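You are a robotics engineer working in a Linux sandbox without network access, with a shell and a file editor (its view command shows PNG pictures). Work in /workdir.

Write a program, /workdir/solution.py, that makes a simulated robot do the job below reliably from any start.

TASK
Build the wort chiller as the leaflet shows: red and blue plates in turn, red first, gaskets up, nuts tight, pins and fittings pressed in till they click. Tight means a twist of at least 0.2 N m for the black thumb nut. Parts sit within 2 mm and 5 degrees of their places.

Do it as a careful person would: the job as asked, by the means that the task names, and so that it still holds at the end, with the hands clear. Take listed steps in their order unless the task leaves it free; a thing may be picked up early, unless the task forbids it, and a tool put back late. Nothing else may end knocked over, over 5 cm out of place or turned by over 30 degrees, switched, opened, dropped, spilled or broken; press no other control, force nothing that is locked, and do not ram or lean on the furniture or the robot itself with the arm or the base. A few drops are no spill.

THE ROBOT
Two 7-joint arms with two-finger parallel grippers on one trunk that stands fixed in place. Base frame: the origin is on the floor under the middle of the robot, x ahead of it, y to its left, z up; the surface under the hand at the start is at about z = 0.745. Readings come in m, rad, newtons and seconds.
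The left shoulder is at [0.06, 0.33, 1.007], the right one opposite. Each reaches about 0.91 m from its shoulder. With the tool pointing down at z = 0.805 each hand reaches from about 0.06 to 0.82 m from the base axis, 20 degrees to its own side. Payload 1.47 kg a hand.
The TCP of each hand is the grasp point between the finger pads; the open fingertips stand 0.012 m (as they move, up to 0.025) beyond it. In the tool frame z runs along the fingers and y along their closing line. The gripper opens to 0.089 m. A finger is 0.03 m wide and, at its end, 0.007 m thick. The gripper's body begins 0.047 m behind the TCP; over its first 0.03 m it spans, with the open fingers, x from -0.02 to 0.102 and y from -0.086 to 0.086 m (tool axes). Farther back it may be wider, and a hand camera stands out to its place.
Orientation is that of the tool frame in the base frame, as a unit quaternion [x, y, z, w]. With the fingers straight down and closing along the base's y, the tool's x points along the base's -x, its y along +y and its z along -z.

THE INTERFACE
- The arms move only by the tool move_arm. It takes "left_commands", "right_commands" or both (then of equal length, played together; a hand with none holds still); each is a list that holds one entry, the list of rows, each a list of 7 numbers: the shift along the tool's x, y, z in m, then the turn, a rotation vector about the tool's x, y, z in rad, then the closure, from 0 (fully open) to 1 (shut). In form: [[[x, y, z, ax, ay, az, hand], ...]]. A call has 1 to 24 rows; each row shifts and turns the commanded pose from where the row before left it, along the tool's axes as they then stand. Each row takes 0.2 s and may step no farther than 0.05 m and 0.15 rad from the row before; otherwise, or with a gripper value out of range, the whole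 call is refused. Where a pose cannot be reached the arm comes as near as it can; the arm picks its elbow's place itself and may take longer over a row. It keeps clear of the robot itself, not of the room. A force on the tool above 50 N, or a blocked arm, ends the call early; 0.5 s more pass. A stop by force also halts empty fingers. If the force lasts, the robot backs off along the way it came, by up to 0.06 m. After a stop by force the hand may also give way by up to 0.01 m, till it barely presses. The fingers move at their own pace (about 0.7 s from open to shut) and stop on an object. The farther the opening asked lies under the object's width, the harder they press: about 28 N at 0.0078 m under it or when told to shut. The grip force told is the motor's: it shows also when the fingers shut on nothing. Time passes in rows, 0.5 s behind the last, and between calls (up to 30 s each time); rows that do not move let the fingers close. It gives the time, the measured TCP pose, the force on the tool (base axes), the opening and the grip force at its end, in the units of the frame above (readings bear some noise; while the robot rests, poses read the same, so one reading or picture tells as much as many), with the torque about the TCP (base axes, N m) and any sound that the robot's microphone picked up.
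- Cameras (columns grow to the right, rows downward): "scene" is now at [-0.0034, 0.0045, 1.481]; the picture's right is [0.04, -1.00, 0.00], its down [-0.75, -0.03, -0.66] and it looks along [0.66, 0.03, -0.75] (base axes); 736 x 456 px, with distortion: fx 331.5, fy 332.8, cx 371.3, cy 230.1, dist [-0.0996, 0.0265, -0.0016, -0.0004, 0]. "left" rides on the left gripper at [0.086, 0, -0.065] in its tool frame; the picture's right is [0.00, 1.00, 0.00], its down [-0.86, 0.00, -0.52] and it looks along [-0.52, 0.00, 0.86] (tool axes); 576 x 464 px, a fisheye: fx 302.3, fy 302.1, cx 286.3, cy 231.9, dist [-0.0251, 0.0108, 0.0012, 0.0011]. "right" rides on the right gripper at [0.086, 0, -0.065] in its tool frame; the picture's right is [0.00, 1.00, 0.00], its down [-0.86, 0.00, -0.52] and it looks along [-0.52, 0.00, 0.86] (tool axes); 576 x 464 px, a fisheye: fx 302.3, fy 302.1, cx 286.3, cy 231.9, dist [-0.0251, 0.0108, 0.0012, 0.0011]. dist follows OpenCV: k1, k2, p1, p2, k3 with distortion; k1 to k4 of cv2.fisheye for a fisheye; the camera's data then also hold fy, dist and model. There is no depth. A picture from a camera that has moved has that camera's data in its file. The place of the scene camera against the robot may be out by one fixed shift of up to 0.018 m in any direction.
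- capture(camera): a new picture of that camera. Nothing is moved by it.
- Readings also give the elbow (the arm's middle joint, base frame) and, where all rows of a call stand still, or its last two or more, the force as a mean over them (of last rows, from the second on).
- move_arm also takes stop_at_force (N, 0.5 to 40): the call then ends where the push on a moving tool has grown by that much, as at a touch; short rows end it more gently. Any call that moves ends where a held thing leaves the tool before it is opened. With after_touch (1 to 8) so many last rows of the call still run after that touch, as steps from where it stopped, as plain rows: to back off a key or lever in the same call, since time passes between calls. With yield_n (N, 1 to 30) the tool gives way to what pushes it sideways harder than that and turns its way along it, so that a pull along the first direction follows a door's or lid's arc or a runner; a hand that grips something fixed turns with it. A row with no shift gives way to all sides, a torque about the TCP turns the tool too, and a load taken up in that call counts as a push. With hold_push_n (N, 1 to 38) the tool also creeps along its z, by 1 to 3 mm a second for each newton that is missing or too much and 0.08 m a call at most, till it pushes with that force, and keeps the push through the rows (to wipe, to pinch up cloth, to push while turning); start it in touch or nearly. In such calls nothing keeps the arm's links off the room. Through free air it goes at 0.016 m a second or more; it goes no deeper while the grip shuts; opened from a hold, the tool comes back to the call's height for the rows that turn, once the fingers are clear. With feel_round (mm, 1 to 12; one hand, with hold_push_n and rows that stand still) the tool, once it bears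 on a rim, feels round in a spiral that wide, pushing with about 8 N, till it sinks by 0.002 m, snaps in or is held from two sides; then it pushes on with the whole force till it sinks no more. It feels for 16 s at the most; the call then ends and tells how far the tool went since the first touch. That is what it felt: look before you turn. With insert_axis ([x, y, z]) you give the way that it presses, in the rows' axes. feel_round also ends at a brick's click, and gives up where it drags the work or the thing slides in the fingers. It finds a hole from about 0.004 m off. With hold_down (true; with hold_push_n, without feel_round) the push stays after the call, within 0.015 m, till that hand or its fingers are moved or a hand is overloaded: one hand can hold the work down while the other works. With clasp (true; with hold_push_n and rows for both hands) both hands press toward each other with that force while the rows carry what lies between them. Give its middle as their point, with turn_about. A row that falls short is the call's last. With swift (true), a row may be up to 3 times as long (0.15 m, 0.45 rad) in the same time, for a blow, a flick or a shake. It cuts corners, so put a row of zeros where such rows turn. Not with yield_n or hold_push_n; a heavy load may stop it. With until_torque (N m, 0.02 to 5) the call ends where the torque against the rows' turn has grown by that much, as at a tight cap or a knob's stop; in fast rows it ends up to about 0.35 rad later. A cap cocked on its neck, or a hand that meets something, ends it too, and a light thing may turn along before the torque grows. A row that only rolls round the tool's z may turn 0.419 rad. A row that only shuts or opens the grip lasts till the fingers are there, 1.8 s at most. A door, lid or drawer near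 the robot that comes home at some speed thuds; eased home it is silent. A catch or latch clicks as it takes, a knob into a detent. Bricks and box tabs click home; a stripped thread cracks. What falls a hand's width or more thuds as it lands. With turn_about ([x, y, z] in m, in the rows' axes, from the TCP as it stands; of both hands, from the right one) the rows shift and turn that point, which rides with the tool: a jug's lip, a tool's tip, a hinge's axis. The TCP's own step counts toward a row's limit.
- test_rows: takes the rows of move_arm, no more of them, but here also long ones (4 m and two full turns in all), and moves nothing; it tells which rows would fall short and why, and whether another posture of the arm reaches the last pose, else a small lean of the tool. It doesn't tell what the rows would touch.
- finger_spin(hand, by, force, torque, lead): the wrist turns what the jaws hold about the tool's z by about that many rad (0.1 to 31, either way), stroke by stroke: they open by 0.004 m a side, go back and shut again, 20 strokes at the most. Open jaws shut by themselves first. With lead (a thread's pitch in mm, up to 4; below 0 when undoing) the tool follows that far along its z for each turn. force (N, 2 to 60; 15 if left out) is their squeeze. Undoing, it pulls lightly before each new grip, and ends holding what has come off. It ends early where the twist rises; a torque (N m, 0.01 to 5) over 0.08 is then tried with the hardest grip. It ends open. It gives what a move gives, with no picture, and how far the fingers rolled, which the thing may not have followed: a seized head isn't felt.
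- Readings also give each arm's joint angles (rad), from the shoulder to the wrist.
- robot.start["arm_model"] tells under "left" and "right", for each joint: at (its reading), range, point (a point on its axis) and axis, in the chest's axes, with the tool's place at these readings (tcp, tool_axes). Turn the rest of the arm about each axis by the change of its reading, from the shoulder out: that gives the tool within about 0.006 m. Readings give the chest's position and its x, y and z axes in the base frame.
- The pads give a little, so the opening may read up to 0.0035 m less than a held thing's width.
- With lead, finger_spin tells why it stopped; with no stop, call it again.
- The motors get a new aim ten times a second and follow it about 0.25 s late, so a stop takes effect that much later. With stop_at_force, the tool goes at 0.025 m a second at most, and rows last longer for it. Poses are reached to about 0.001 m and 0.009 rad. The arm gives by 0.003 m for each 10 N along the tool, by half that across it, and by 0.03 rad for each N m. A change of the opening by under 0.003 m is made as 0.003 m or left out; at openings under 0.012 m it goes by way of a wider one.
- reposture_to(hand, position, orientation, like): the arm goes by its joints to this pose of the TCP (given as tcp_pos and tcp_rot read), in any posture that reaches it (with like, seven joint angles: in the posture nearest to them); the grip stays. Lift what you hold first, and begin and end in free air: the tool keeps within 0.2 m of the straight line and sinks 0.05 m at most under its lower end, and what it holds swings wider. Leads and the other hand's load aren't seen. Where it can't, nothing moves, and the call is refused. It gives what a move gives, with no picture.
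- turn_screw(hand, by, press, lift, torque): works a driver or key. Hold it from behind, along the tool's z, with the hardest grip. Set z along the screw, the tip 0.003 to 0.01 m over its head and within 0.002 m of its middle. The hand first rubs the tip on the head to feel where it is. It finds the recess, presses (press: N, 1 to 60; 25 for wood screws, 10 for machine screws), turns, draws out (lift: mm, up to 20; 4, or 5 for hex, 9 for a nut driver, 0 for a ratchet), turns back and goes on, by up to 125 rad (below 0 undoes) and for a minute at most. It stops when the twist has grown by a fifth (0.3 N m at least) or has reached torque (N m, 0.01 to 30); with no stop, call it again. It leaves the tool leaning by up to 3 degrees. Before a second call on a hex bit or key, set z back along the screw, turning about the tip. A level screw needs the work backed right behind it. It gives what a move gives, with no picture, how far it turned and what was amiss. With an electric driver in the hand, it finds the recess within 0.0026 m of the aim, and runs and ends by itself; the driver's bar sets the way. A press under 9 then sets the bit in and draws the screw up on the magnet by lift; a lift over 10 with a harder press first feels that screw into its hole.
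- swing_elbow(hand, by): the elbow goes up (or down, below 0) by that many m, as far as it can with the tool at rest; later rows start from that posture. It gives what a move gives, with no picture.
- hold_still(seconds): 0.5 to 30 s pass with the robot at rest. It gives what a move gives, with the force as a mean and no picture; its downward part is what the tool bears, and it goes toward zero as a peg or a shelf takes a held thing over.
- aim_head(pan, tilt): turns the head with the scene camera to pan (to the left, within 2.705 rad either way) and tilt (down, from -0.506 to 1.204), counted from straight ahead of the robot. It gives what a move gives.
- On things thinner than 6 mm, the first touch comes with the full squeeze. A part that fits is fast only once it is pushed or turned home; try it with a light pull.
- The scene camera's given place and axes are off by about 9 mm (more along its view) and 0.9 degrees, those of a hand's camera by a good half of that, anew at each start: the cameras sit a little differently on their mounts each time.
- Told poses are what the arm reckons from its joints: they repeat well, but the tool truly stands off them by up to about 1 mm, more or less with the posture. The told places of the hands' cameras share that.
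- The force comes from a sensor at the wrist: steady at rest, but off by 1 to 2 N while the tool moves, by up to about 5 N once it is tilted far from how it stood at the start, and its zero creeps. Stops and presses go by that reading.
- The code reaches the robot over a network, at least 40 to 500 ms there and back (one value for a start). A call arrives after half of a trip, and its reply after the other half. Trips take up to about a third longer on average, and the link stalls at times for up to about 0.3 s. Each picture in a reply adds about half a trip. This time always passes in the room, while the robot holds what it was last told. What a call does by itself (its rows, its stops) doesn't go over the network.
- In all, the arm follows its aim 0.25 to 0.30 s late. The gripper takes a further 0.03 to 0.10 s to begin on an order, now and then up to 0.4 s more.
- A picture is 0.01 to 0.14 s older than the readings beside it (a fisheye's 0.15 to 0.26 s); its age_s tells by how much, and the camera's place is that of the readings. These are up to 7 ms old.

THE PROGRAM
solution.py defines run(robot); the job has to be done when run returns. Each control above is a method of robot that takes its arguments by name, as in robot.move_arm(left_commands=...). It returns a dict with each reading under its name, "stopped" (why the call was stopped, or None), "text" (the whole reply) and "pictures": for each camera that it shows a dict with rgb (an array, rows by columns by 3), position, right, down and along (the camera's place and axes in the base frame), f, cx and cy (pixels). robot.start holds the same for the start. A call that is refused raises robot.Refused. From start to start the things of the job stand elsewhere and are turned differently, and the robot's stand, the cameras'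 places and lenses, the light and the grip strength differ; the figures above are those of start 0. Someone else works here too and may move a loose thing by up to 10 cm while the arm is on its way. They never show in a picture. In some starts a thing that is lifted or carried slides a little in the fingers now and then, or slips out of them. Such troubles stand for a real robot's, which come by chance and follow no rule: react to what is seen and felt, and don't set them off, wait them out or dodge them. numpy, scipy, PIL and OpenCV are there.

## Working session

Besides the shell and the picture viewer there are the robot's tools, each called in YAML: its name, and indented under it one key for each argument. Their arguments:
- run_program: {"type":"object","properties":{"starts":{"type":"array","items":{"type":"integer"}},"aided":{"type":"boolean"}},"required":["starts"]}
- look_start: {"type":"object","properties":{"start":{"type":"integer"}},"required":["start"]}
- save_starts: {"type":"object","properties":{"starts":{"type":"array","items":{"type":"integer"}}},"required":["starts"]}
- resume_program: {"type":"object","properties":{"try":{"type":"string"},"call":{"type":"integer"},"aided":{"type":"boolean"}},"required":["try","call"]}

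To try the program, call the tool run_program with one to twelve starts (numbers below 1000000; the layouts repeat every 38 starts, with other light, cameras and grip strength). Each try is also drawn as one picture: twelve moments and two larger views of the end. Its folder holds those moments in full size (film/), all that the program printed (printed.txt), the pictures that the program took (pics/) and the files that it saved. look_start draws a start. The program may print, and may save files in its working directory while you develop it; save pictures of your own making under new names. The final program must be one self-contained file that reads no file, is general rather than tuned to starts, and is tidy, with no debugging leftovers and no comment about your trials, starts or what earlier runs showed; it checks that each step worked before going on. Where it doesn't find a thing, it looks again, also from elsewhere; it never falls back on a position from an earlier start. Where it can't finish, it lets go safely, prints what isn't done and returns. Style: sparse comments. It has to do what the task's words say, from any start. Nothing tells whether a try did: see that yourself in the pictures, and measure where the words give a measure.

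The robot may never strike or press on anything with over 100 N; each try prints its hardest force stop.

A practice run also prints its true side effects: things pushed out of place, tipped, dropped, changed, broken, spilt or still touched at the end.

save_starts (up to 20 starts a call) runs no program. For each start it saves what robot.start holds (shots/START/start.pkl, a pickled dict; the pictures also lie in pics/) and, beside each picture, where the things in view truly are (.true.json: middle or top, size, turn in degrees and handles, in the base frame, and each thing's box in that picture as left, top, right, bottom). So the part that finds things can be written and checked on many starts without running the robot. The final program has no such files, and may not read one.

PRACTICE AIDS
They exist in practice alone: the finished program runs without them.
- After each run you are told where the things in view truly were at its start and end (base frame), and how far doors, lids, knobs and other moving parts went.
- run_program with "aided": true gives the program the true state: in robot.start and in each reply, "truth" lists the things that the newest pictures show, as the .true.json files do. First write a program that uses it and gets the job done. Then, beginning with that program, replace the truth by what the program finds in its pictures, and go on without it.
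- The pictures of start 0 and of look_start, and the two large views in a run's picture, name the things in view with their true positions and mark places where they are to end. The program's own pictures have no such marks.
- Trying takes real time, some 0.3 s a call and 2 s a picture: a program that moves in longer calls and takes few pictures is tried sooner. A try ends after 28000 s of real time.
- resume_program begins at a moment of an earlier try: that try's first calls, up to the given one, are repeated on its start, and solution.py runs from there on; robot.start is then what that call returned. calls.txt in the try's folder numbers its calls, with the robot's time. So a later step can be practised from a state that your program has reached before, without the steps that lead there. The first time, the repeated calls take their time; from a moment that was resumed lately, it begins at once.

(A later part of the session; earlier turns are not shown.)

```bash
cd /workdir/dev; cat p3_vision.py p3b_search.py
```

```text
# ---------------------------------------------------------------- pictures and edge fits

TINTS = {RED: (0.8, -1.4, 0.6), BLUE: (-0.9, 0., 0.9), BRASS: (0.25, 0.65, -1.3), WOOD: (0.9, 0., -0.9),
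         BLACK: (-0.33, -0.34, -0.33)}
NOMINAL_MOUNT = Pose((0.0863, 0, -0.0648), exp_rot([0, -0.5439, 0]) @ exp_rot(UP * PI / 2))


def sample(image, uv):
    flat_uv = uv.reshape(-1, 2).astype(np.float32)
    grid = np.pad(flat_uv, ((0, 512 - len(flat_uv) % 512), (0, 0))).reshape(-1, 512, 2)
    values = cv2.remap(image, grid, None, cv2.INTER_LINEAR, borderMode=cv2.BORDER_REPLICATE)
    return values.reshape(-1, *image.shape[2:])[:len(flat_uv)].reshape(*uv.shape[:-1], *image.shape[2:])


def told_pose(data):
    u, _, vt = np.linalg.svd(np.array([data['right'], data['down'], data['along']]).T)
    return Pose(data['position'], u @ vt)


class View:
    """A picture with its camera, which sits at mount on tool (the scene camera: on the base frame)."""

    def __init__(self, data, tool=None, mount=None, gap=None):
        self.data, self.tool, self.mount, self.gap = data, tool or Pose(), mount or told_pose(data), gap
        self.focal = np.array([data['f'], data.get('fy', data['f'])])
        self.middle = np.array([data['cx'], data['cy']])
        self.dist, self.fisheye = np.array(data['dist'], float), data['model'] == 'fisheye'
        rgb = np.asarray(data['rgb'], np.float32)
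        self.size = np.array(rgb.shape[1::-1])
        pixels = rgb[::4, ::4].reshape(-1, 3)
        top, low = pixels.max(1), pixels.min(1)
        pale = pixels[(low > 0.6 * top) & (top < 250) & (top >= min(np.percentile(top, 55), 150))]
        white = np.median(pale, axis=0) if len(pale) > 50 else np.ones(3)
        self.rgb = cv2.GaussianBlur(rgb * (white.mean() / white).astype(np.float32), (0, 0), 0.6)
        self.bright = np.percentile(pixels.mean(1), 85)

    @property
    def pose(self):
        return self.tool @ self.mount

    def pixels(self, q):
        """Pixels of points given in the camera's frame."""
        d = self.dist
        if self.fisheye:
            r = norm(q[..., :2]) + 1e-12
            t = np.arctan2(r, q[..., 2])
            t2 = t * t
            xy = q[..., :2] * (t * (1 + t2 * (d[0] + t2 * (d[1] + t2 * (d[2] + t2 * d[3])))) / r)[..., None]
        else:
            z = np.maximum(q[..., 2], 1e-3)
            a, b = q[..., 0] / z, q[..., 1] / z
            r2 = np.minimum(a * a + b * b, 3)
            k = 1 + r2 * (d[0] + r2 * (d[1] + r2 * d[4]))
            xy = np.stack([a * k + 2 * d[2] * a * b + d[3] * (r2 + 2 * a * a),
                           b * k + d[2] * (r2 + 2 * b * b) + 2 * d[3] * a * b], -1)
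        return xy * self.focal + self.middle

    def project(self, points):
        return self.pixels(self.pose.inv()(points))

    def inside(self, uv, border=6):
        ok = ((uv > border) & (uv < self.size - 1 - border)).all(-1)
        return ok & (norm(uv - self.middle) < 1.03 * self.focal[0] - border) if self.fisheye else ok

    def shows(self, points, others=(), border=15):
        """Which of the points are in the picture and not hidden."""
        rays = np.atleast_2d(points) - self.pose.p
        depth = cast(self.pose.p, unit(rays), self.hand() + list(others))[0]
        return self.inside(self.project(np.atleast_2d(points)), border) & (depth > norm(rays))

    def hand(self):
        return [Part('hand', self.tool, hand_shape(self.gap))] if self.gap is not None else []

    def overhead(self, points):
        """Colours at a grid of points, and which of them the picture shows past the hand."""
        free = np.ones(self.rgb.shape[:2], np.float32)
        for solid in hand_shape(self.gap) if self.gap is not None else ():
            outline = self.project(self.tool(solid.edges(self.mount.p, 8 * MM)[0]))
            cv2.fillConvexPoly(free, cv2.convexHull(outline.astype(np.int32)), 0)
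        uv = self.project(points)
        return sample(self.rgb, uv), cv2.erode(self.inside(uv) * sample(free, uv), np.ones((3, 3)))


class Trace:
    """Points on a part's outline that a view should show, each with the contrast to expect."""

    def __init__(self, view, part, others, spacing=3.5):
        self.view, self.part = view, part
        eye = view.pose.p
        step = max(spacing * norm(part.pose.p - eye) / view.focal[0], 0.8 * MM)
        pieces = [s.edges(part.pose.inv()(eye), step) for s in part.shape if s.traced]
        local, tangent = (np.vstack(x) for x in zip(*pieces))
        own = np.concatenate([[s.material] * len(x[0]) for s, x in zip([s for s in part.shape if s.traced], pieces)])
        points, tangent = part.pose(local), tangent @ part.pose.R.T
        across = np.cross(tangent, unit(points - eye))
        keep = view.inside(view.project(points)) & (norm(across) > 0.25)
        local, own, points, tangent, across = local[keep], own[keep], points[keep], tangent[keep], unit(across[keep])
        scene = [part] + [o for o in others if o is not part] + (view.hand() if part.kind != 'fingers' else [])
        (da, ma), (db, mb) = (cast(eye, unit(points + s * across - eye), scene) for s in (0.1 * MM, -0.1 * MM))
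        reach = norm(points - eye)
        keep = (np.minimum(da, db) > reach - 4 * MM) & (ma != HAND) & (mb != HAND) & ((ma == own) | (mb == own))
        keep &= (own != CHROME) | np.isin(ma, (RED, BLUE)) | np.isin(mb, (RED, BLUE))
        with np.errstate(invalid='ignore'):
            keep &= (ma != mb) | ((own == STEEL) & (np.abs(da - db) > 4 * MM))
        self.local, points, own, ma, mb = local[keep], points[keep], own[keep], ma[keep], mb[keep]
        uv = view.project(points)
        along = unit(view.project(points + 1e-4 * tangent[keep]) - uv)
        self.normal = along[:, ::-1] * [1, -1]
        self.normal *= np.sign(((view.project(points + 1e-4 * across[keep]) - uv) * self.normal).sum(1))[:, None]
        self.normal *= np.where(ma == own, 1, -1)[:, None]
        self.tint = np.array([TINTS.get(m, (0, 0, 0)) for m in own], float).reshape(-1, 3)
        other = np.where(ma == own, mb, ma)
        self.tint[(own == HOLE) & (other == BLACK)] = TINTS[BLACK]
        for colour in (RED, BLUE):
            self.tint[np.isin(own, (STEEL, CHROME)) & (other == colour)] = -np.array(TINTS[colour])
        self.material = own

    def __len__(self):
        return len(self.local)

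    def contrast(self, inner, outer):
        """How well colours on the two sides of the points agree with the edge expected there."""
        d = inner - outer
        tinted = (d * self.tint).sum(-1)
        return np.where(self.tint.any(1), tinted, 0.58 * norm(d)) / (0.5 * (inner + outer).mean(-1) + 20)

    def measure(self, reach):
        """Finds the edge within reach (px) of each point; gives its pixel and a weight."""
        uv = self.view.project(self.part.pose(self.local))
        s = np.arange(-reach - 1.5, reach + 1.6, 0.5)
        grid = uv + s[:, None, None] * self.normal
        along = self.normal[:, ::-1] * [1, -1]
        colour = sum(sample(self.view.rgb, grid + k * along) for k in (-1, 0, 1)) / 3
        score = self.contrast(colour[4:], colour[:-4])
        slope = score * (0.5 * (colour[4:] + colour[:-4]).mean(-1) + 20)
        s = s[2:-2]
        peak = (slope[1:-1] >= slope[2:]) & (slope[1:-1] > slope[:-2])
        rank = np.where(peak, np.sqrt(np.maximum(score[1:-1], 0)), 0) * np.exp(-(s[1:-1, None] / reach) ** 2)
        i, n = rank.argmax(0) + 1, np.arange(len(self))
        a, b, c = slope[i - 1, n], slope[i, n], slope[i + 1, n]
        offset = s[i] + 0.25 * np.clip((a - c) / np.minimum(a - 2 * b + c, -1e-6), -1, 1)
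        self.found = uv + offset[:, None] * self.normal
        self.weight = np.where(rank.max(0) > 0, np.clip((score[i, n] - 0.025) / 0.1, 0, 1), 0)

    def residual(self):
        """Distances to the found edges (px), and how they change as the points move in the base frame."""
        camera = self.view.pose
        q = camera.inv()(self.part.pose(self.local))
        r = ((self.view.pixels(q + 1e-6 * np.eye(4, 3, -1)[:, None]) - self.found) * self.normal).sum(-1)
        return r[0], (r[1:] - r[0]).T / 1e-6 @ camera.R.T

    def agreement(self):
        self.measure(2.5)
        return (self.weight > 0.25) & (np.abs(self.residual()[0]) < 1.2)


class Freedom:
    """Six unknowns with a prior (mm, degrees) that move the named poses about a frame."""

    def __init__(self, frame, sigma, targets):
        self.frame, self.x = frame, np.zeros(6)
        self.sigma = np.maximum(np.r_[np.array(sigma[:3]) * MM, np.radians(sigma[3:])], 1e-7)
        self.targets = [(thing, name, getattr(thing, name)) for thing, name in targets]

    def apply(self):
        change = self.frame @ Pose(self.x[:3], exp_rot(self.x[3:])) @ self.frame.inv()
        for thing, name, first in self.targets:
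            setattr(thing, name, change @ first)

    def jacobian(self, trace, gradient):
        for thing, name, _ in self.targets:
            if thing is trace.part or thing is trace.view and (name == 'mount' or trace.part.kind != 'fingers'):
                frame = trace.view.tool @ self.frame if name == 'mount' else self.frame
                g = gradient @ frame.R * (1 if name == 'pose' else -1)
                return np.c_[g, np.cross(frame.inv()(trace.part.pose(trace.local)) - self.x[:3], g)]
        return None


def refine(pairs, others, freedoms, reaches=(4, 2.5, 2.5)):
    """Moves the freedoms till the outlines of the (view, part) pairs lie on the pictures' edges."""
    sigma = np.concatenate([f.sigma for f in freedoms])
    traces = []
    for reach in reaches:
        traces = [t for t in (Trace(view, part, others) for view, part in pairs) if len(t) > 5]
        for t in traces:
            t.measure(reach)
        for _ in range(3):
            x = np.concatenate([f.x for f in freedoms])
            H, g = np.diag(sigma ** -2), x / sigma ** 2
            for t in traces:
                r, gradient = t.residual()
                blocks = [(k, f.jacobian(t, gradient)) for k, f in enumerate(freedoms)]
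                index = np.concatenate([6 * k + np.arange(6) for k, J in blocks if J is not None])
                J = np.hstack([J for _, J in blocks if J is not None])
                w = 0.5 * t.weight / (1 + (r / (0.25 * reach)) ** 2)
                H[np.ix_(index, index)] += J.T @ (J * w[:, None])
                g[index] += J.T @ (w * r)
            for f, d in zip(freedoms, np.linalg.solve(H, g).reshape(-1, 6)):
                f.x = f.x - d
                f.apply()
    return traces


def quality(traces):
    """The share of outline points that lie on an edge."""
    good = np.concatenate([t.agreement() for t in traces] + [[]])
    return good.mean() if len(good) > 12 else 0.


def fit(views, parts, others, sigma, reaches=(7, 4, 2.5), frame=None):
    """Moves the parts as one body onto the pictures; gives the share of their outline that agrees."""
    freedom = Freedom(frame or parts[0].pose, sigma, [(p, 'pose') for p in parts])
    return quality(refine([(v, p) for v in views for p in parts], others, [freedom], reaches))


def mount_by_fingers(views):
    """A first guess of where a hand camera sits on its tool."""
    fingers = [(v, Part('fingers', v.tool, finger_shape(v.gap))) for v in views]
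    best = (-1, NOMINAL_MOUNT)
    for shift in sorted(product((0, 7, -7), repeat=3), key=np.linalg.norm):
        first = NOMINAL_MOUNT.shifted(np.array(shift) * MM)
        for view in views:
            view.mount = first
        freedom = Freedom(first, [5, 5, 5, .2, .2, .2], [(v, 'mount') for v in views])
        best = max(best, (quality(refine(fingers, [], [freedom], (20, 10, 5, 3))), views[0].mount), key=lambda b: b[0])
        if best[0] > 0.7:
            break
    for view in views:
        view.mount = best[1]


def mount_by_plates(views, plates):
    """Where the camera sits, from the fingers and from plates seen from several sides."""
    fingers = [(v, Part('fingers', v.tool, finger_shape(v.gap))) for v in views]
    freedoms = [Freedom(views[0].mount, [5, 5, 5, .5, .5, .5], [(v, 'mount') for v in views])]
    freedoms += [Freedom(p.pose, [15, 15, 1, .1, .1, 5], [(p, 'pose')]) for p in plates]
    freedoms += [Freedom(v.tool, [.3, .3, .3, .08, .08, .08], [(v, 'tool')]) for v in views]
    for reach in (8, 5, 3, 2.5):
        for view, part in fingers:
            part.pose = view.tool
        traces = refine(fingers + list(product(views, plates)), plates, freedoms, [reach])
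    return quality([t for t in traces if t.part in plates])
# ---------------------------------------------------------------- searching for things

OUTLINE = -1
# kind: height of its foot over the table, height of the face looked at (mm), turns to try (degrees), cues
LOOKS = {
    'table': (0, 0, np.arange(0, 180, 2.5), [OUTLINE, WHITE]),
    'base': (0, 24, range(0, 180, 4), [OUTLINE, HOLE]), 'cover': (0, 8, range(0, 180, 4), [OUTLINE, RED, BLUE]),
    'red plate': (15, 4, range(0, 180, 4), [RED]), 'blue plate': (15, 4, range(0, 180, 4), [BLUE]),
    'holder': (0, 24, range(0, 360, 6), [WOOD]), 'nut': (0, 13, [0], [BLACK]),
    'red fitting': (0, 13, [0], [RED]), 'blue fitting': (0, 13, [0], [BLUE]),
}


def edge_field(image, scale):
    """Edge strength along the doubled angle of the gradient, so that light and dark sides count alike."""
    gx, gy = (cv2.Sobel(image, cv2.CV_32F, *d) / scale for d in ((1, 0), (0, 1)))
    size = np.hypot(gx, gy) + 1e-6
    return np.dstack([gx * gx - gy * gy, 2 * gx * gy]) * (np.minimum(size, 1) / size ** 2)[..., None]


def cue_map(colours, cue, bright):
    r, g, b = np.moveaxis(colours / (colours.mean(-1, keepdims=True) + 25), -1, 0)
    grey = colours.mean(-1)
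    if cue == OUTLINE:
        return edge_field(grey, 0.8 * (cv2.blur(grey, (3, 3)) + 20))
    if cue == HOLE:
        value = (1 - grey / (cv2.blur(grey, (11, 11)) + 5) - 0.1) / 0.3
    elif cue == WHITE:
        value = (colours.max(-1) / bright - 0.55) / 0.3
    elif cue == BLACK:
        light = colours.max(-1)
        value = (0.8 - light / (cv2.morphologyEx(light, cv2.MORPH_CLOSE, np.ones((19, 19))) + 1)) / 0.25 - 4 * np.abs(r - b)
    else:
        value = {RED: r - g - 1.3 * np.maximum(g - b, 0) - 0.06, BLUE: np.minimum(b - g, 0.6 * (b - r)) - 0.14,
                 WOOD: np.minimum(g - b, 2 * (g - b) - 0.7 * (r - g)) - 0.1}[cue] / 0.15
    return np.clip(value, 0, 1)[..., None]


def grid(half, cell):
    x, y = np.meshgrid(*(np.arange(-int(h / cell), int(h / cell) + 1) * cell for h in half))
    return np.stack([x, y, 0 * x], -1)


@cache
def templates(kind, cell):
    """What the cues of a thing look like from above, at each of its turns."""
    _, _, turns, cues = LOOKS[kind]
    part = Part(kind, Pose())
    points = grid([part.radius + 0.008 if len(turns) > 1 else 0.02] * 2, cell / 2)
    eye = UP * 100
    top = cast(eye, unit(points.reshape(-1, 3) - eye), [part])[1].reshape(points.shape[:2])
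    middle, size = len(top) // 2, len(top) // 4
    result = []
    for yaw in np.radians(turns):
        c, s = 2 * np.cos(yaw), 2 * np.sin(yaw)
        turn = np.array([[c, s, middle - size * (c + s)], [-s, c, middle - size * (c - s)]])
        draw = lambda mask: cv2.warpAffine(cv2.GaussianBlur(mask.astype(np.float32), (0, 0), 1), turn,
                                           (2 * size + 1,) * 2, flags=cv2.WARP_INVERSE_MAP | cv2.INTER_LINEAR)
        layers = []
        for cue in cues:
            if cue == OUTLINE:
                layer = edge_field(draw(top != NONE), 4)
                layers.append(layer / norm(layer).sum())
            else:
                own, near = draw(top == cue), draw(cv2.dilate(np.uint8(top == cue), np.ones((13, 13))))
                layers.append((own / own.sum() - (near - own) / (near - own).sum())[..., None])
        result.append((yaw, np.dstack(layers) / len(cues)))
    return result


def nearest(views, part, count=3):
    centre = part.pose((0, 0, 0.01))
    return sorted((v for v in views if v.shows(centre)[0]), key=lambda v: norm(v.pose.p - centre))[:count]


def candidates(views, kind, region, half, count, cell=2 * MM, level=None):
    """The best matches of a thing in a region of the table, each as (score, part)."""
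    foot, face, _, cues = LOOKS[kind]
    level = level or TABLE_Z + foot * MM
    points = Pose((*region.p[:2], level + face * MM), region.R)(grid(half, cell))
    total, weight = 0, 1e-3
    for view in views:
        colours, shown = view.overhead(points)
        trust = (shown * np.minimum(0.3 / norm(points - view.pose.p), 2) ** 3)[..., None]
        total = total + trust * np.dstack([cue_map(colours, cue, view.bright) for cue in cues])
        weight = weight + trust
    layers = np.float32(total / weight)
    options = templates(kind, cell)
    scores = np.array([sum(cv2.filter2D(layers[..., k], -1, t[..., k], borderType=cv2.BORDER_CONSTANT)
                           for k in range(t.shape[2])) for _, t in options])
    best, found = scores.max(0), []
    for _ in range(count):
        i = np.unravel_index(best.argmax(), best.shape)
        yaw = region.yaw + options[scores[:, i[0], i[1]].argmax()][0]
        found.append((best[i], Part(kind, flat(*points[i][:2], level, yaw))))
        best[norm(points - points[i]) < min(0.05, 1.2 * found[-1][1].radius)] = -1
    return found
```

```bash
cd /workdir/dev; cat p4_motion.py p5_bench.py p6_stock.py
```

```text
# ---------------------------------------------------------------- the arms

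STRETCH = 0.644  # shoulder to wrist, with the elbow still a little bent


class Trouble(Exception):
    """A step did not work out."""


class Slipped(Trouble):
    """A part has left the hand."""


class Loose(Trouble):
    """A part no longer sits well in the hand."""


def between(a, b, t):
    return Pose(a.p + t * (b.p - a.p), a.R @ exp_rot(t * log_rot(a.R.T @ b.R)))


class Kinematics:
    def __init__(self, model, chest):
        self.at, self.range = np.array(model['at']), np.array(model['range'])
        self.points, self.axes = np.array(model['point']) + chest, unit(np.array(model['axis']))
        u, _, vt = np.linalg.svd(np.array(model['tool_axes']).T)
        self.tool = Pose(np.array(model['tcp']) + chest, u @ vt)

    def forward(self, q):
        """The tool's pose, and a point and the direction of each joint's axis."""
        R, t, points, axes = np.eye(3), np.zeros(3), np.zeros((7, 3)), np.zeros((7, 3))
        for i in range(7):
            points[i], axes[i] = R @ self.points[i] + t, R @ self.axes[i]
            R = R @ exp_rot(self.axes[i] * (q[i] - self.at[i]))
            t = points[i] - R @ self.points[i]
        return Pose(R @ self.tool.p + t, R @ self.tool.R), points, axes

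    def solve(self, goal, q, swing=0.):
        q = np.array(q, float)
        for _ in range(40):
            tool, points, axes = self.forward(q)
            error = np.r_[goal.p - tool.p, 0.3 * log_rot(goal.R @ tool.R.T), 0.1 * (swing - q[2])]
            J = np.vstack([np.cross(axes, tool.p - points).T, 0.3 * axes.T, 0.1 * np.eye(7)[2]])
            step = np.linalg.solve(J.T @ J + 1e-4 * np.eye(7), J.T @ error)
            q += step * min(1, 0.4 / np.abs(step).max())
            if np.abs(step).max() < 1e-3:
                break
        q[6] = wrap(q[6])
        inside = (q > self.range[:, 0] + 0.08).all() and (q < self.range[:, 1] - 0.08).all()
        return q if inside and norm(error[:6]) < 2e-3 and norm(points[5] - points[0]) < STRETCH else None

    def links(self, q):
        """The tool's pose, and points along the arm's middle line."""
        tool, points, _ = self.forward(q)
        chain = np.vstack([points[[3, 5, 6]], tool((0, 0, -0.15))])
        return tool, np.vstack([np.linspace(a, b, 4) for a, b in zip(chain, chain[1:])])


class Arm:
    def __init__(self, robot, side):
        self.robot, self.side, self.sign = robot, side, 1 if side == 'left' else -1
        self.kin = Kinematics(robot.start['arm_model'][side], np.array(robot.start['chest position']))
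        self.shoulder = self.kin.points[0]
        self.closure, self.mount, self.clicked = 0., NOMINAL_MOUNT, False
        self.load, self.hold, self.first_hold, self.origin, self.seat = None, None, None, None, None
        self.width, self.last_view = 0, None
        self.read(robot.start)

    def read(self, reply, aim=None):
        get = lambda name: np.array(reply[f'{self.side}_{name}'], float)
        self.pose = Pose(get('tcp_pos'), Rotation.from_quat(get('tcp_rot')).as_matrix())
        self.q, self.force, self.gap = get('joint angles'), get('contact_force'), float(get('finger_gap'))
        self.twist = get('moment')[2]
        self.text, self.stopped = reply['text'], reply['stopped']
        self.clicked |= 'heard' in self.text and ('snap' in self.text or 'click' in self.text)
        self.aim = self.pose if aim is None or self.stopped or 'short' in self.text else aim
        if self.load:
            self.load.pose = self.pose @ self.hold
            if self.closure == 1 and (self.gap < self.width - 3 * MM or 'left the tool' in self.text):
                raise Slipped(f'the {self.load.kind} slipped out of the hand')
        return reply

    def posture(self, goal):
        if norm(goal((0, 0, -0.247)) - self.shoulder) > STRETCH + 0.08:
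            return None
        azimuth = np.arctan2(goal.R[0, 1], -goal.R[1, 1])
        bearing = np.arctan2(*(goal.p - self.shoulder)[1::-1])
        return self.kin.solve(goal, [self.sign * -bearing, 0.4, 0, 1.6, 0, 1.0, self.sign * wrap(azimuth - bearing)])

    def send(self, rows, **options):
        rows = [[float(v) for v in row] for row in rows]
        return self.robot.move_arm(**{f'{self.side}_commands': [rows]}, **options)

    def move(self, *goals, gap=None, step=0.04, **options):
        """Goes through the poses on straight lines; the fingers go to the gap on the way."""
        if gap is not None:
            self.closure = 1 - gap / FULL_GAP
        path = [self.aim]
        for goal in goals:
            last = path[-1]
            n = int(max(norm(goal.p - last.p) / step, norm(log_rot(last.R.T @ goal.R)) / 0.13)) + 1
            path += [between(last, goal, (i + 1) / n) for i in range(n)]
        for i in range(0, len(path) - 1, 24):
            piece = path[i:i + 25]
            steps = [a.inv() @ b for a, b in zip(piece, piece[1:])]
            self.read(self.send([[*s.p, *log_rot(s.R), self.closure] for s in steps], **options), piece[-1])
            if self.stopped:
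                break
        return not self.stopped

    def grip(self, gap):
        self.closure = 1 - gap / FULL_GAP
        self.read(self.send([[0, 0, 0, 0, 0, 0, self.closure]]), self.aim)

    def roll(self, by, gap, shift=(0, 0, 0), rate=0.415, **options):
        """Sets the fingers, then turns the tool about its own axis."""
        self.closure = 1 - gap / FULL_GAP
        n = int(abs(by) / rate) + 1
        rows = [[0] * 6] + [[*(shift @ self.pose.R), 0, 0, 0]] * int(np.any(shift)) + [[0, 0, 0, 0, 0, by / n]] * n + [[0] * 6]
        self.read(self.send([row + [self.closure] for row in rows], **options))

    def lower(self, depth, force, **options):
        return self.move(self.aim.raised(-depth), stop_at_force=force, **options)

    def press(self, limit, depth):
        """Pushes down step by step till it clicks; the steps lean against the arm's sideways give."""
        floor, inward = self.pose.p[2] - depth, unit((self.shoulder - self.pose.p) * [1, 1, 0])
        self.rest()
        zero = self.force * [1, 1, 0]
        for _ in range(14):
            if self.clicked or self.stopped or self.force[2] > limit or self.pose.p[2] < floor:
                break
            sideways = np.clip(0.2 * (self.force * [1, 1, 0] - zero), -1, 1) + inward * (self.force[2] > 2)
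            goal = self.aim.shifted((sideways - 3.5 * UP) * MM)
            self.move(goal, goal, goal)
        self.move(between(self.aim, self.pose, 0.9))

    def settle(self, goal, point=(0, 0, 0), span=0.):
        """Goes to the goal and takes out the sideways error of a point on the tool, and of ends a span from it."""
        self.move(goal)
        for _ in range(3):
            self.rest()
            error = (goal(point) - self.pose(point)) * [1, 1, 0]
            turn = log_rot(goal.R @ self.pose.R.T)[2] * (span > 0)
            if max(norm(error), abs(turn) * span) < 0.4 * MM:
                break
            self.move(Pose(self.aim.p + 0.75 * error, exp_rot(0.75 * turn * UP) @ self.aim.R))

    def jump(self, goal, q):
        self.read(self.robot.reposture_to(hand=self.side, position=goal.p.tolist(), like=q.tolist(),
                                          orientation=Rotation.from_matrix(goal.R).as_quat().tolist()), goal)

    def rest(self, seconds=0.5):
        self.read(self.robot.hold_still(seconds=seconds), self.aim)

    def look(self):
        self.rest()
        self.last_view = self.view(self.robot.capture(camera=self.side))
        return self.last_view

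    def preview(self, tool):
        view = copy(self.last_view)
        view.tool, view.mount, view.gap = tool, self.mount, self.gap
        return view

    def view(self, reply):
        data = reply['pictures'][self.side]
        return View(data, Pose(self.pose.p, told_pose(data).R @ NOMINAL_MOUNT.R.T), self.mount, self.gap)
# ---------------------------------------------------------------- the table and the ways over it

CRUISE = TABLE_Z + 0.11


class Bench:
    """What stands on the table, and how the arms get about over it."""

    def __init__(self, robot):
        self.robot, self.arms = robot, [Arm(robot, side) for side in ('left', 'right')]
        self.table, self.active = None, None
        self.loose, self.built, self.fixed = [], [], []

    @property
    def things(self):
        return self.loose + self.built + self.fixed

    def room(self, points):
        """Distance from the walls at the table's left and back, and from the leaflet that leans there."""
        x, y, z = self.table.inv()(points).T
        leaflet = np.maximum(0.9 * (0.065 + 0.45 * z - x), np.abs(y) - 0.25)
        return np.min([0.534 - y, 0.6 + y, 0.3 - x, leaflet], axis=0)

    def clearance(self, points, ignore=()):
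        least = self.room(points).min()
        low = points[points[:, 2] < CRUISE + 0.02]
        for part in self.things:
            near = low[norm(low - part.pose.p) < part.radius + 0.02]
            if len(near) and part not in ignore:
                least = min(least, part.distance(near).min())
        return least

    def bulk(self, arm):
        points = hand_points(round(arm.gap / MM), 10 * MM)
        return np.vstack([points, arm.hold(skin(arm.load.shape, 10 * MM))]) if arm.load else points

    def aloft(self, arm, pose, rise=0.):
        lowest = pose(self.bulk(arm))[:, 2].min()
        inward = unit((arm.shoulder - pose.p) * [1, 1, 0])
        return pose.raised(max(CRUISE + rise - lowest, 0)).shifted(0.5 * rise * inward)

    def swing_is_free(self, arm, first, last):
        bulk, gaps = self.bulk(arm), []
        for q in np.linspace(first, last, 16):
            tool, links = arm.kin.links(q)
            points = tool(bulk)
            gaps.append(min(self.room(points).min(), self.room(links).min() - 0.055,
                            points[:, 2].min() - (CRUISE - 0.025)))
        return min(gaps) > min(0.015, gaps[0] - 0.003, gaps[-1] - 0.003)

    def swing(self, arm, goal):
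        """Goes by the joints to a pose over the goal, on a way that has been checked."""
        for rise in (0, 0.025, 0.06, 0.11):
            start, end = self.aloft(arm, arm.aim, rise), self.aloft(arm, goal, rise)
            first, last = arm.kin.solve(start, arm.q, arm.q[2]), arm.posture(end)
            if first is not None and last is not None and self.swing_is_free(arm, first, last):
                if norm(start.p - arm.aim.p) > MM:
                    arm.move(self.aloft(arm, arm.aim), start)
                try:
                    arm.jump(end, last)
                    return not arm.stopped
                except self.robot.Refused:
                    continue
        return False

    def parking(self, arm):
        ahead = self.table.R[:, 0]
        return Pose(arm.shoulder + 0.33 * ahead, pointing(self.table.yaw))

    def park(self, arm):
        if not self.swing(arm, self.parking(arm)):
            raise Trouble(f'the {arm.side} arm has no free way back')

    def travel(self, arm, goal):
        if self.active not in (arm, None):
            self.park(self.active)
        self.active = arm
        if not self.swing(arm, goal):
            self.park(arm)
            if not self.swing(arm, goal):
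                raise Trouble(f'the {arm.side} arm has no free way')
        if norm(goal.p - arm.aim.p) > MM and not arm.move(self.aloft(arm, goal), goal):
            raise Trouble(f'the {arm.side} hand met something on its way')

    def find_table(self, views):
        _, table = candidates(views, 'table', flat(0.5, 0, 0), (0.9, 1.2), 1, cell=10 * MM)[0]
        refine([(v, table) for v in views], [], [Freedom(table.pose, (20, 20, 0, 0, 0, 3), [(table, 'pose')])], (12, 8, 5))
        ahead = table.pose.R[:, 0] @ table.pose.p > 0
        self.table = table.pose @ flat(0, 0, 0, 0 if ahead else PI)

    def tour(self, turn=0.):
        """Pictures of each half of the table from several sides."""
        views = {arm: [] for arm in self.arms}
        for side, arms in ((-1, self.arms[::-1]), (1, self.arms)):
            for x, y, z, azimuth, gap in ((-.18, .03, .18, 0, FULL_GAP), (-.15, .2, .15, -90, FULL_GAP),
                                          (-.12, .33, .17, 0, FULL_GAP), (-.15, .31, .15, 80, .05),
                                          (-.15, .27, .16, 140, .025)):
                goal = self.table @ Pose((x, side * y, z), pointing(side * np.radians(azimuth) + turn))
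                arm = next((a for a in arms if a.posture(goal) is not None), None)
                if arm:
                    self.travel(arm, goal)
                    if abs(arm.gap - gap) > 3 * MM and not arm.load:
                        arm.grip(gap)
                    views[arm].append(arm.look())
        return views
# ---------------------------------------------------------------- keeping track of the parts

STOCK = {'red plate': 4, 'blue plate': 4, 'cover': 1, 'base': 1, 'holder': 1, 'thermometer': 1, 'pin': 2, 'nut': 4,
         'red fitting': 2, 'blue fitting': 2}
SOCKETS = {'pin': [flat(-HOLDER_PITCH, 0, 6 * MM), flat(0, 0, 6 * MM)], 'thermometer': [flat(HOLDER_PITCH, 0, 29 * MM)]}
ROUND = ('pin', 'nut', 'red fitting', 'blue fitting', 'thermometer')
SURE = 0.58


def leeway(part):
    return 4, 4, 0.7, 0.2, 0.2, 0 if part.kind in ROUND else 3


class Store(Bench):
    """Finds the parts, and finds them again when they have been moved."""

    def known(self, kind):
        return [p for p in self.things + [a.load for a in self.arms if a.load] if p.kind == kind]

    def lacking(self):
        return [kind for kind, count in STOCK.items() if len(self.known(kind)) < count]

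    def calibrate(self, arm, views):
        mount_by_fingers(views)
        plates = [p for kind in ('red plate', 'blue plate')
                  for score, p in candidates(views, kind, self.table @ flat(-0.09, 0, 0), (0.21, 0.53), 4) if score > 0.35]
        good = len(plates) > 1 and mount_by_plates(views, plates) > 0.8
        arm.mount = views[0].mount
        return good

    def survey(self):
        first = {arm: arm.view(self.robot.start) for arm in self.arms}
        self.find_table(list(first.values()))
        for arm in self.arms:
            self.park(arm)
        views = self.tour()
        self.arms = [arm for arm in self.arms if len(views[arm]) > 2]
        if not all([self.calibrate(arm, views[arm]) for arm in self.arms]):
            more = self.tour(turn=0.5)
            views = {arm: views[arm] + more[arm] for arm in self.arms}
            if not all([self.calibrate(arm, views[arm]) for arm in self.arms]):
                raise Trouble('the hand cameras could not be calibrated')
        for arm in self.arms:
            first[arm].mount = arm.mount
        views = [view for arm in self.arms for view in views[arm]]
        self.find_table(views + [first[arm] for arm in self.arms])
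        self.restock(views)

    def guesses(self, views, kind, around):
        if kind in SOCKETS:
            return [Part(kind, holder.pose @ socket) for holder in self.known('holder') for socket in SOCKETS[kind]]
        region, half = self.table @ flat(-0.09, 0, 0), (0.215, 0.525)
        if around is not None:
            region, half = Pose(around, self.table.R), [0.13 + Part(kind, Pose()).radius] * 2
        return [part for score, part in candidates(views, kind, region, half, STOCK[kind] + 10) if score > 0.3]

    def vacant(self, part):
        x, y, _ = self.table.inv()(part.pose.p)
        probe = part.pose([(0, 0, 3 * MM), (0, 0, 17 * MM)])
        beneath = ('holder',) if part.kind in SOCKETS else ('rest',) if 'plate' in part.kind else ()
        return abs(x) < 0.3 and abs(y) < 0.52 and all(p.distance(probe).min() > 3 * MM
                                                      for p in self.things if p.kind not in beneath)

    def enter(self, part):
        {'base': self.built, 'holder': self.fixed}.get(part.kind, self.loose).append(part)
        if 'plate' in part.kind:
            self.fixed.append(Part('rest', part.pose))

    def confirm(self, views, part):
        """Fits a part where it was last seen; it is struck off the list if the pictures don't show it there."""
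        before = part.pose
        if fit(views, [part], self.things, leeway(part)) > SURE - 0.08:
            return True
        self.loose = [p for p in self.loose if p is not part]
        self.fixed = [p for p in self.fixed if p is not part and norm(p.pose.p - before.p) > 0.02]
        part.pose = before
        return False

    def collect(self, views, around=None):
        """Enters the missing parts that the pictures show; gives the places that are worth a closer look."""
        hints = []
        for kind in self.lacking():
            for part in self.guesses(views, kind, around):
                if len(self.known(kind)) < STOCK[kind] and self.vacant(part):
                    guess = Part(kind, part.pose)
                    if fit(nearest(views, part), [part], self.things, leeway(part)) > SURE:
                        self.enter(part)
                    else:
                        hints.append(guess)
        return [p.pose.p for p in hints if p.kind in self.lacking() and self.vacant(p)]

    def look_at(self, point, height=0.13, skip=0):
        """A picture of a place from above; skip picks another side to see it from."""
        options = []
        for arm in sorted(self.arms, key=lambda a: (a.load is not None, norm(a.shoulder - point))):
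            bearing = np.arctan2(*(point - arm.shoulder)[1::-1])
            for turn, back in product((0, 1.2, -1.2, 2.4), (0, 0.05, 0.1)):
                goal = Pose((*point[:2], TABLE_Z + height), pointing(bearing + turn, 2 * back))
                goal = goal.shifted(-back * goal.R[:, 0] * [1, 1, 0])
                if (arm, turn) not in [o[:2] for o in options] and arm.posture(self.aloft(arm, goal)) is not None \
                        and self.room(goal(self.bulk(arm))).min() > 0.01:
                    options.append((arm, turn, self.aloft(arm, goal)))
        if not options:
            return []
        arm, _, goal = options[skip % len(options)]
        self.travel(arm, goal)
        if not arm.load and arm.gap < 0.06:
            arm.grip(FULL_GAP)
        return [arm.look()]

    def restock(self, views, around=None):
        """Looks, and looks again from elsewhere, till no part is missing."""
        hints = self.collect(views, around)
        for k in range(2 if around is not None else 0):
            if self.lacking():
                views = views + self.look_at(around, 0.2, k)
                self.recheck(views[-1:], around, 0.25)
                hints = self.collect(views[1:] or views, around)
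        for turn in (0.5, -0.5, None):
            for point in hints[:4]:
                if self.lacking():
                    self.collect(self.look_at(point) or views, point)
            if not self.lacking() or turn is None:
                break
            views = [view for own in self.tour(turn).values() for view in own]
            self.recheck(views, self.table.p, 1)
            hints = self.collect(views)
        if self.lacking():
            raise Trouble('not found: ' + ', '.join(self.lacking()))

    def recheck(self, views, around, radius):
        """Makes sure that the things in plain view round a place are still where they were."""
        for part in self.known('holder') + list(self.loose):
            others = [p for p in self.things if p is not part]
            marks = part.pose(skin(part.shape[:1], 1)[1::2] + UP * 2 * MM)
            seen = [v for v in nearest(views, part) if v.shows(marks, others).all()]
            if seen and norm((part.pose.p - around)[:2]) < radius:
                self.confirm(seen, part)
```

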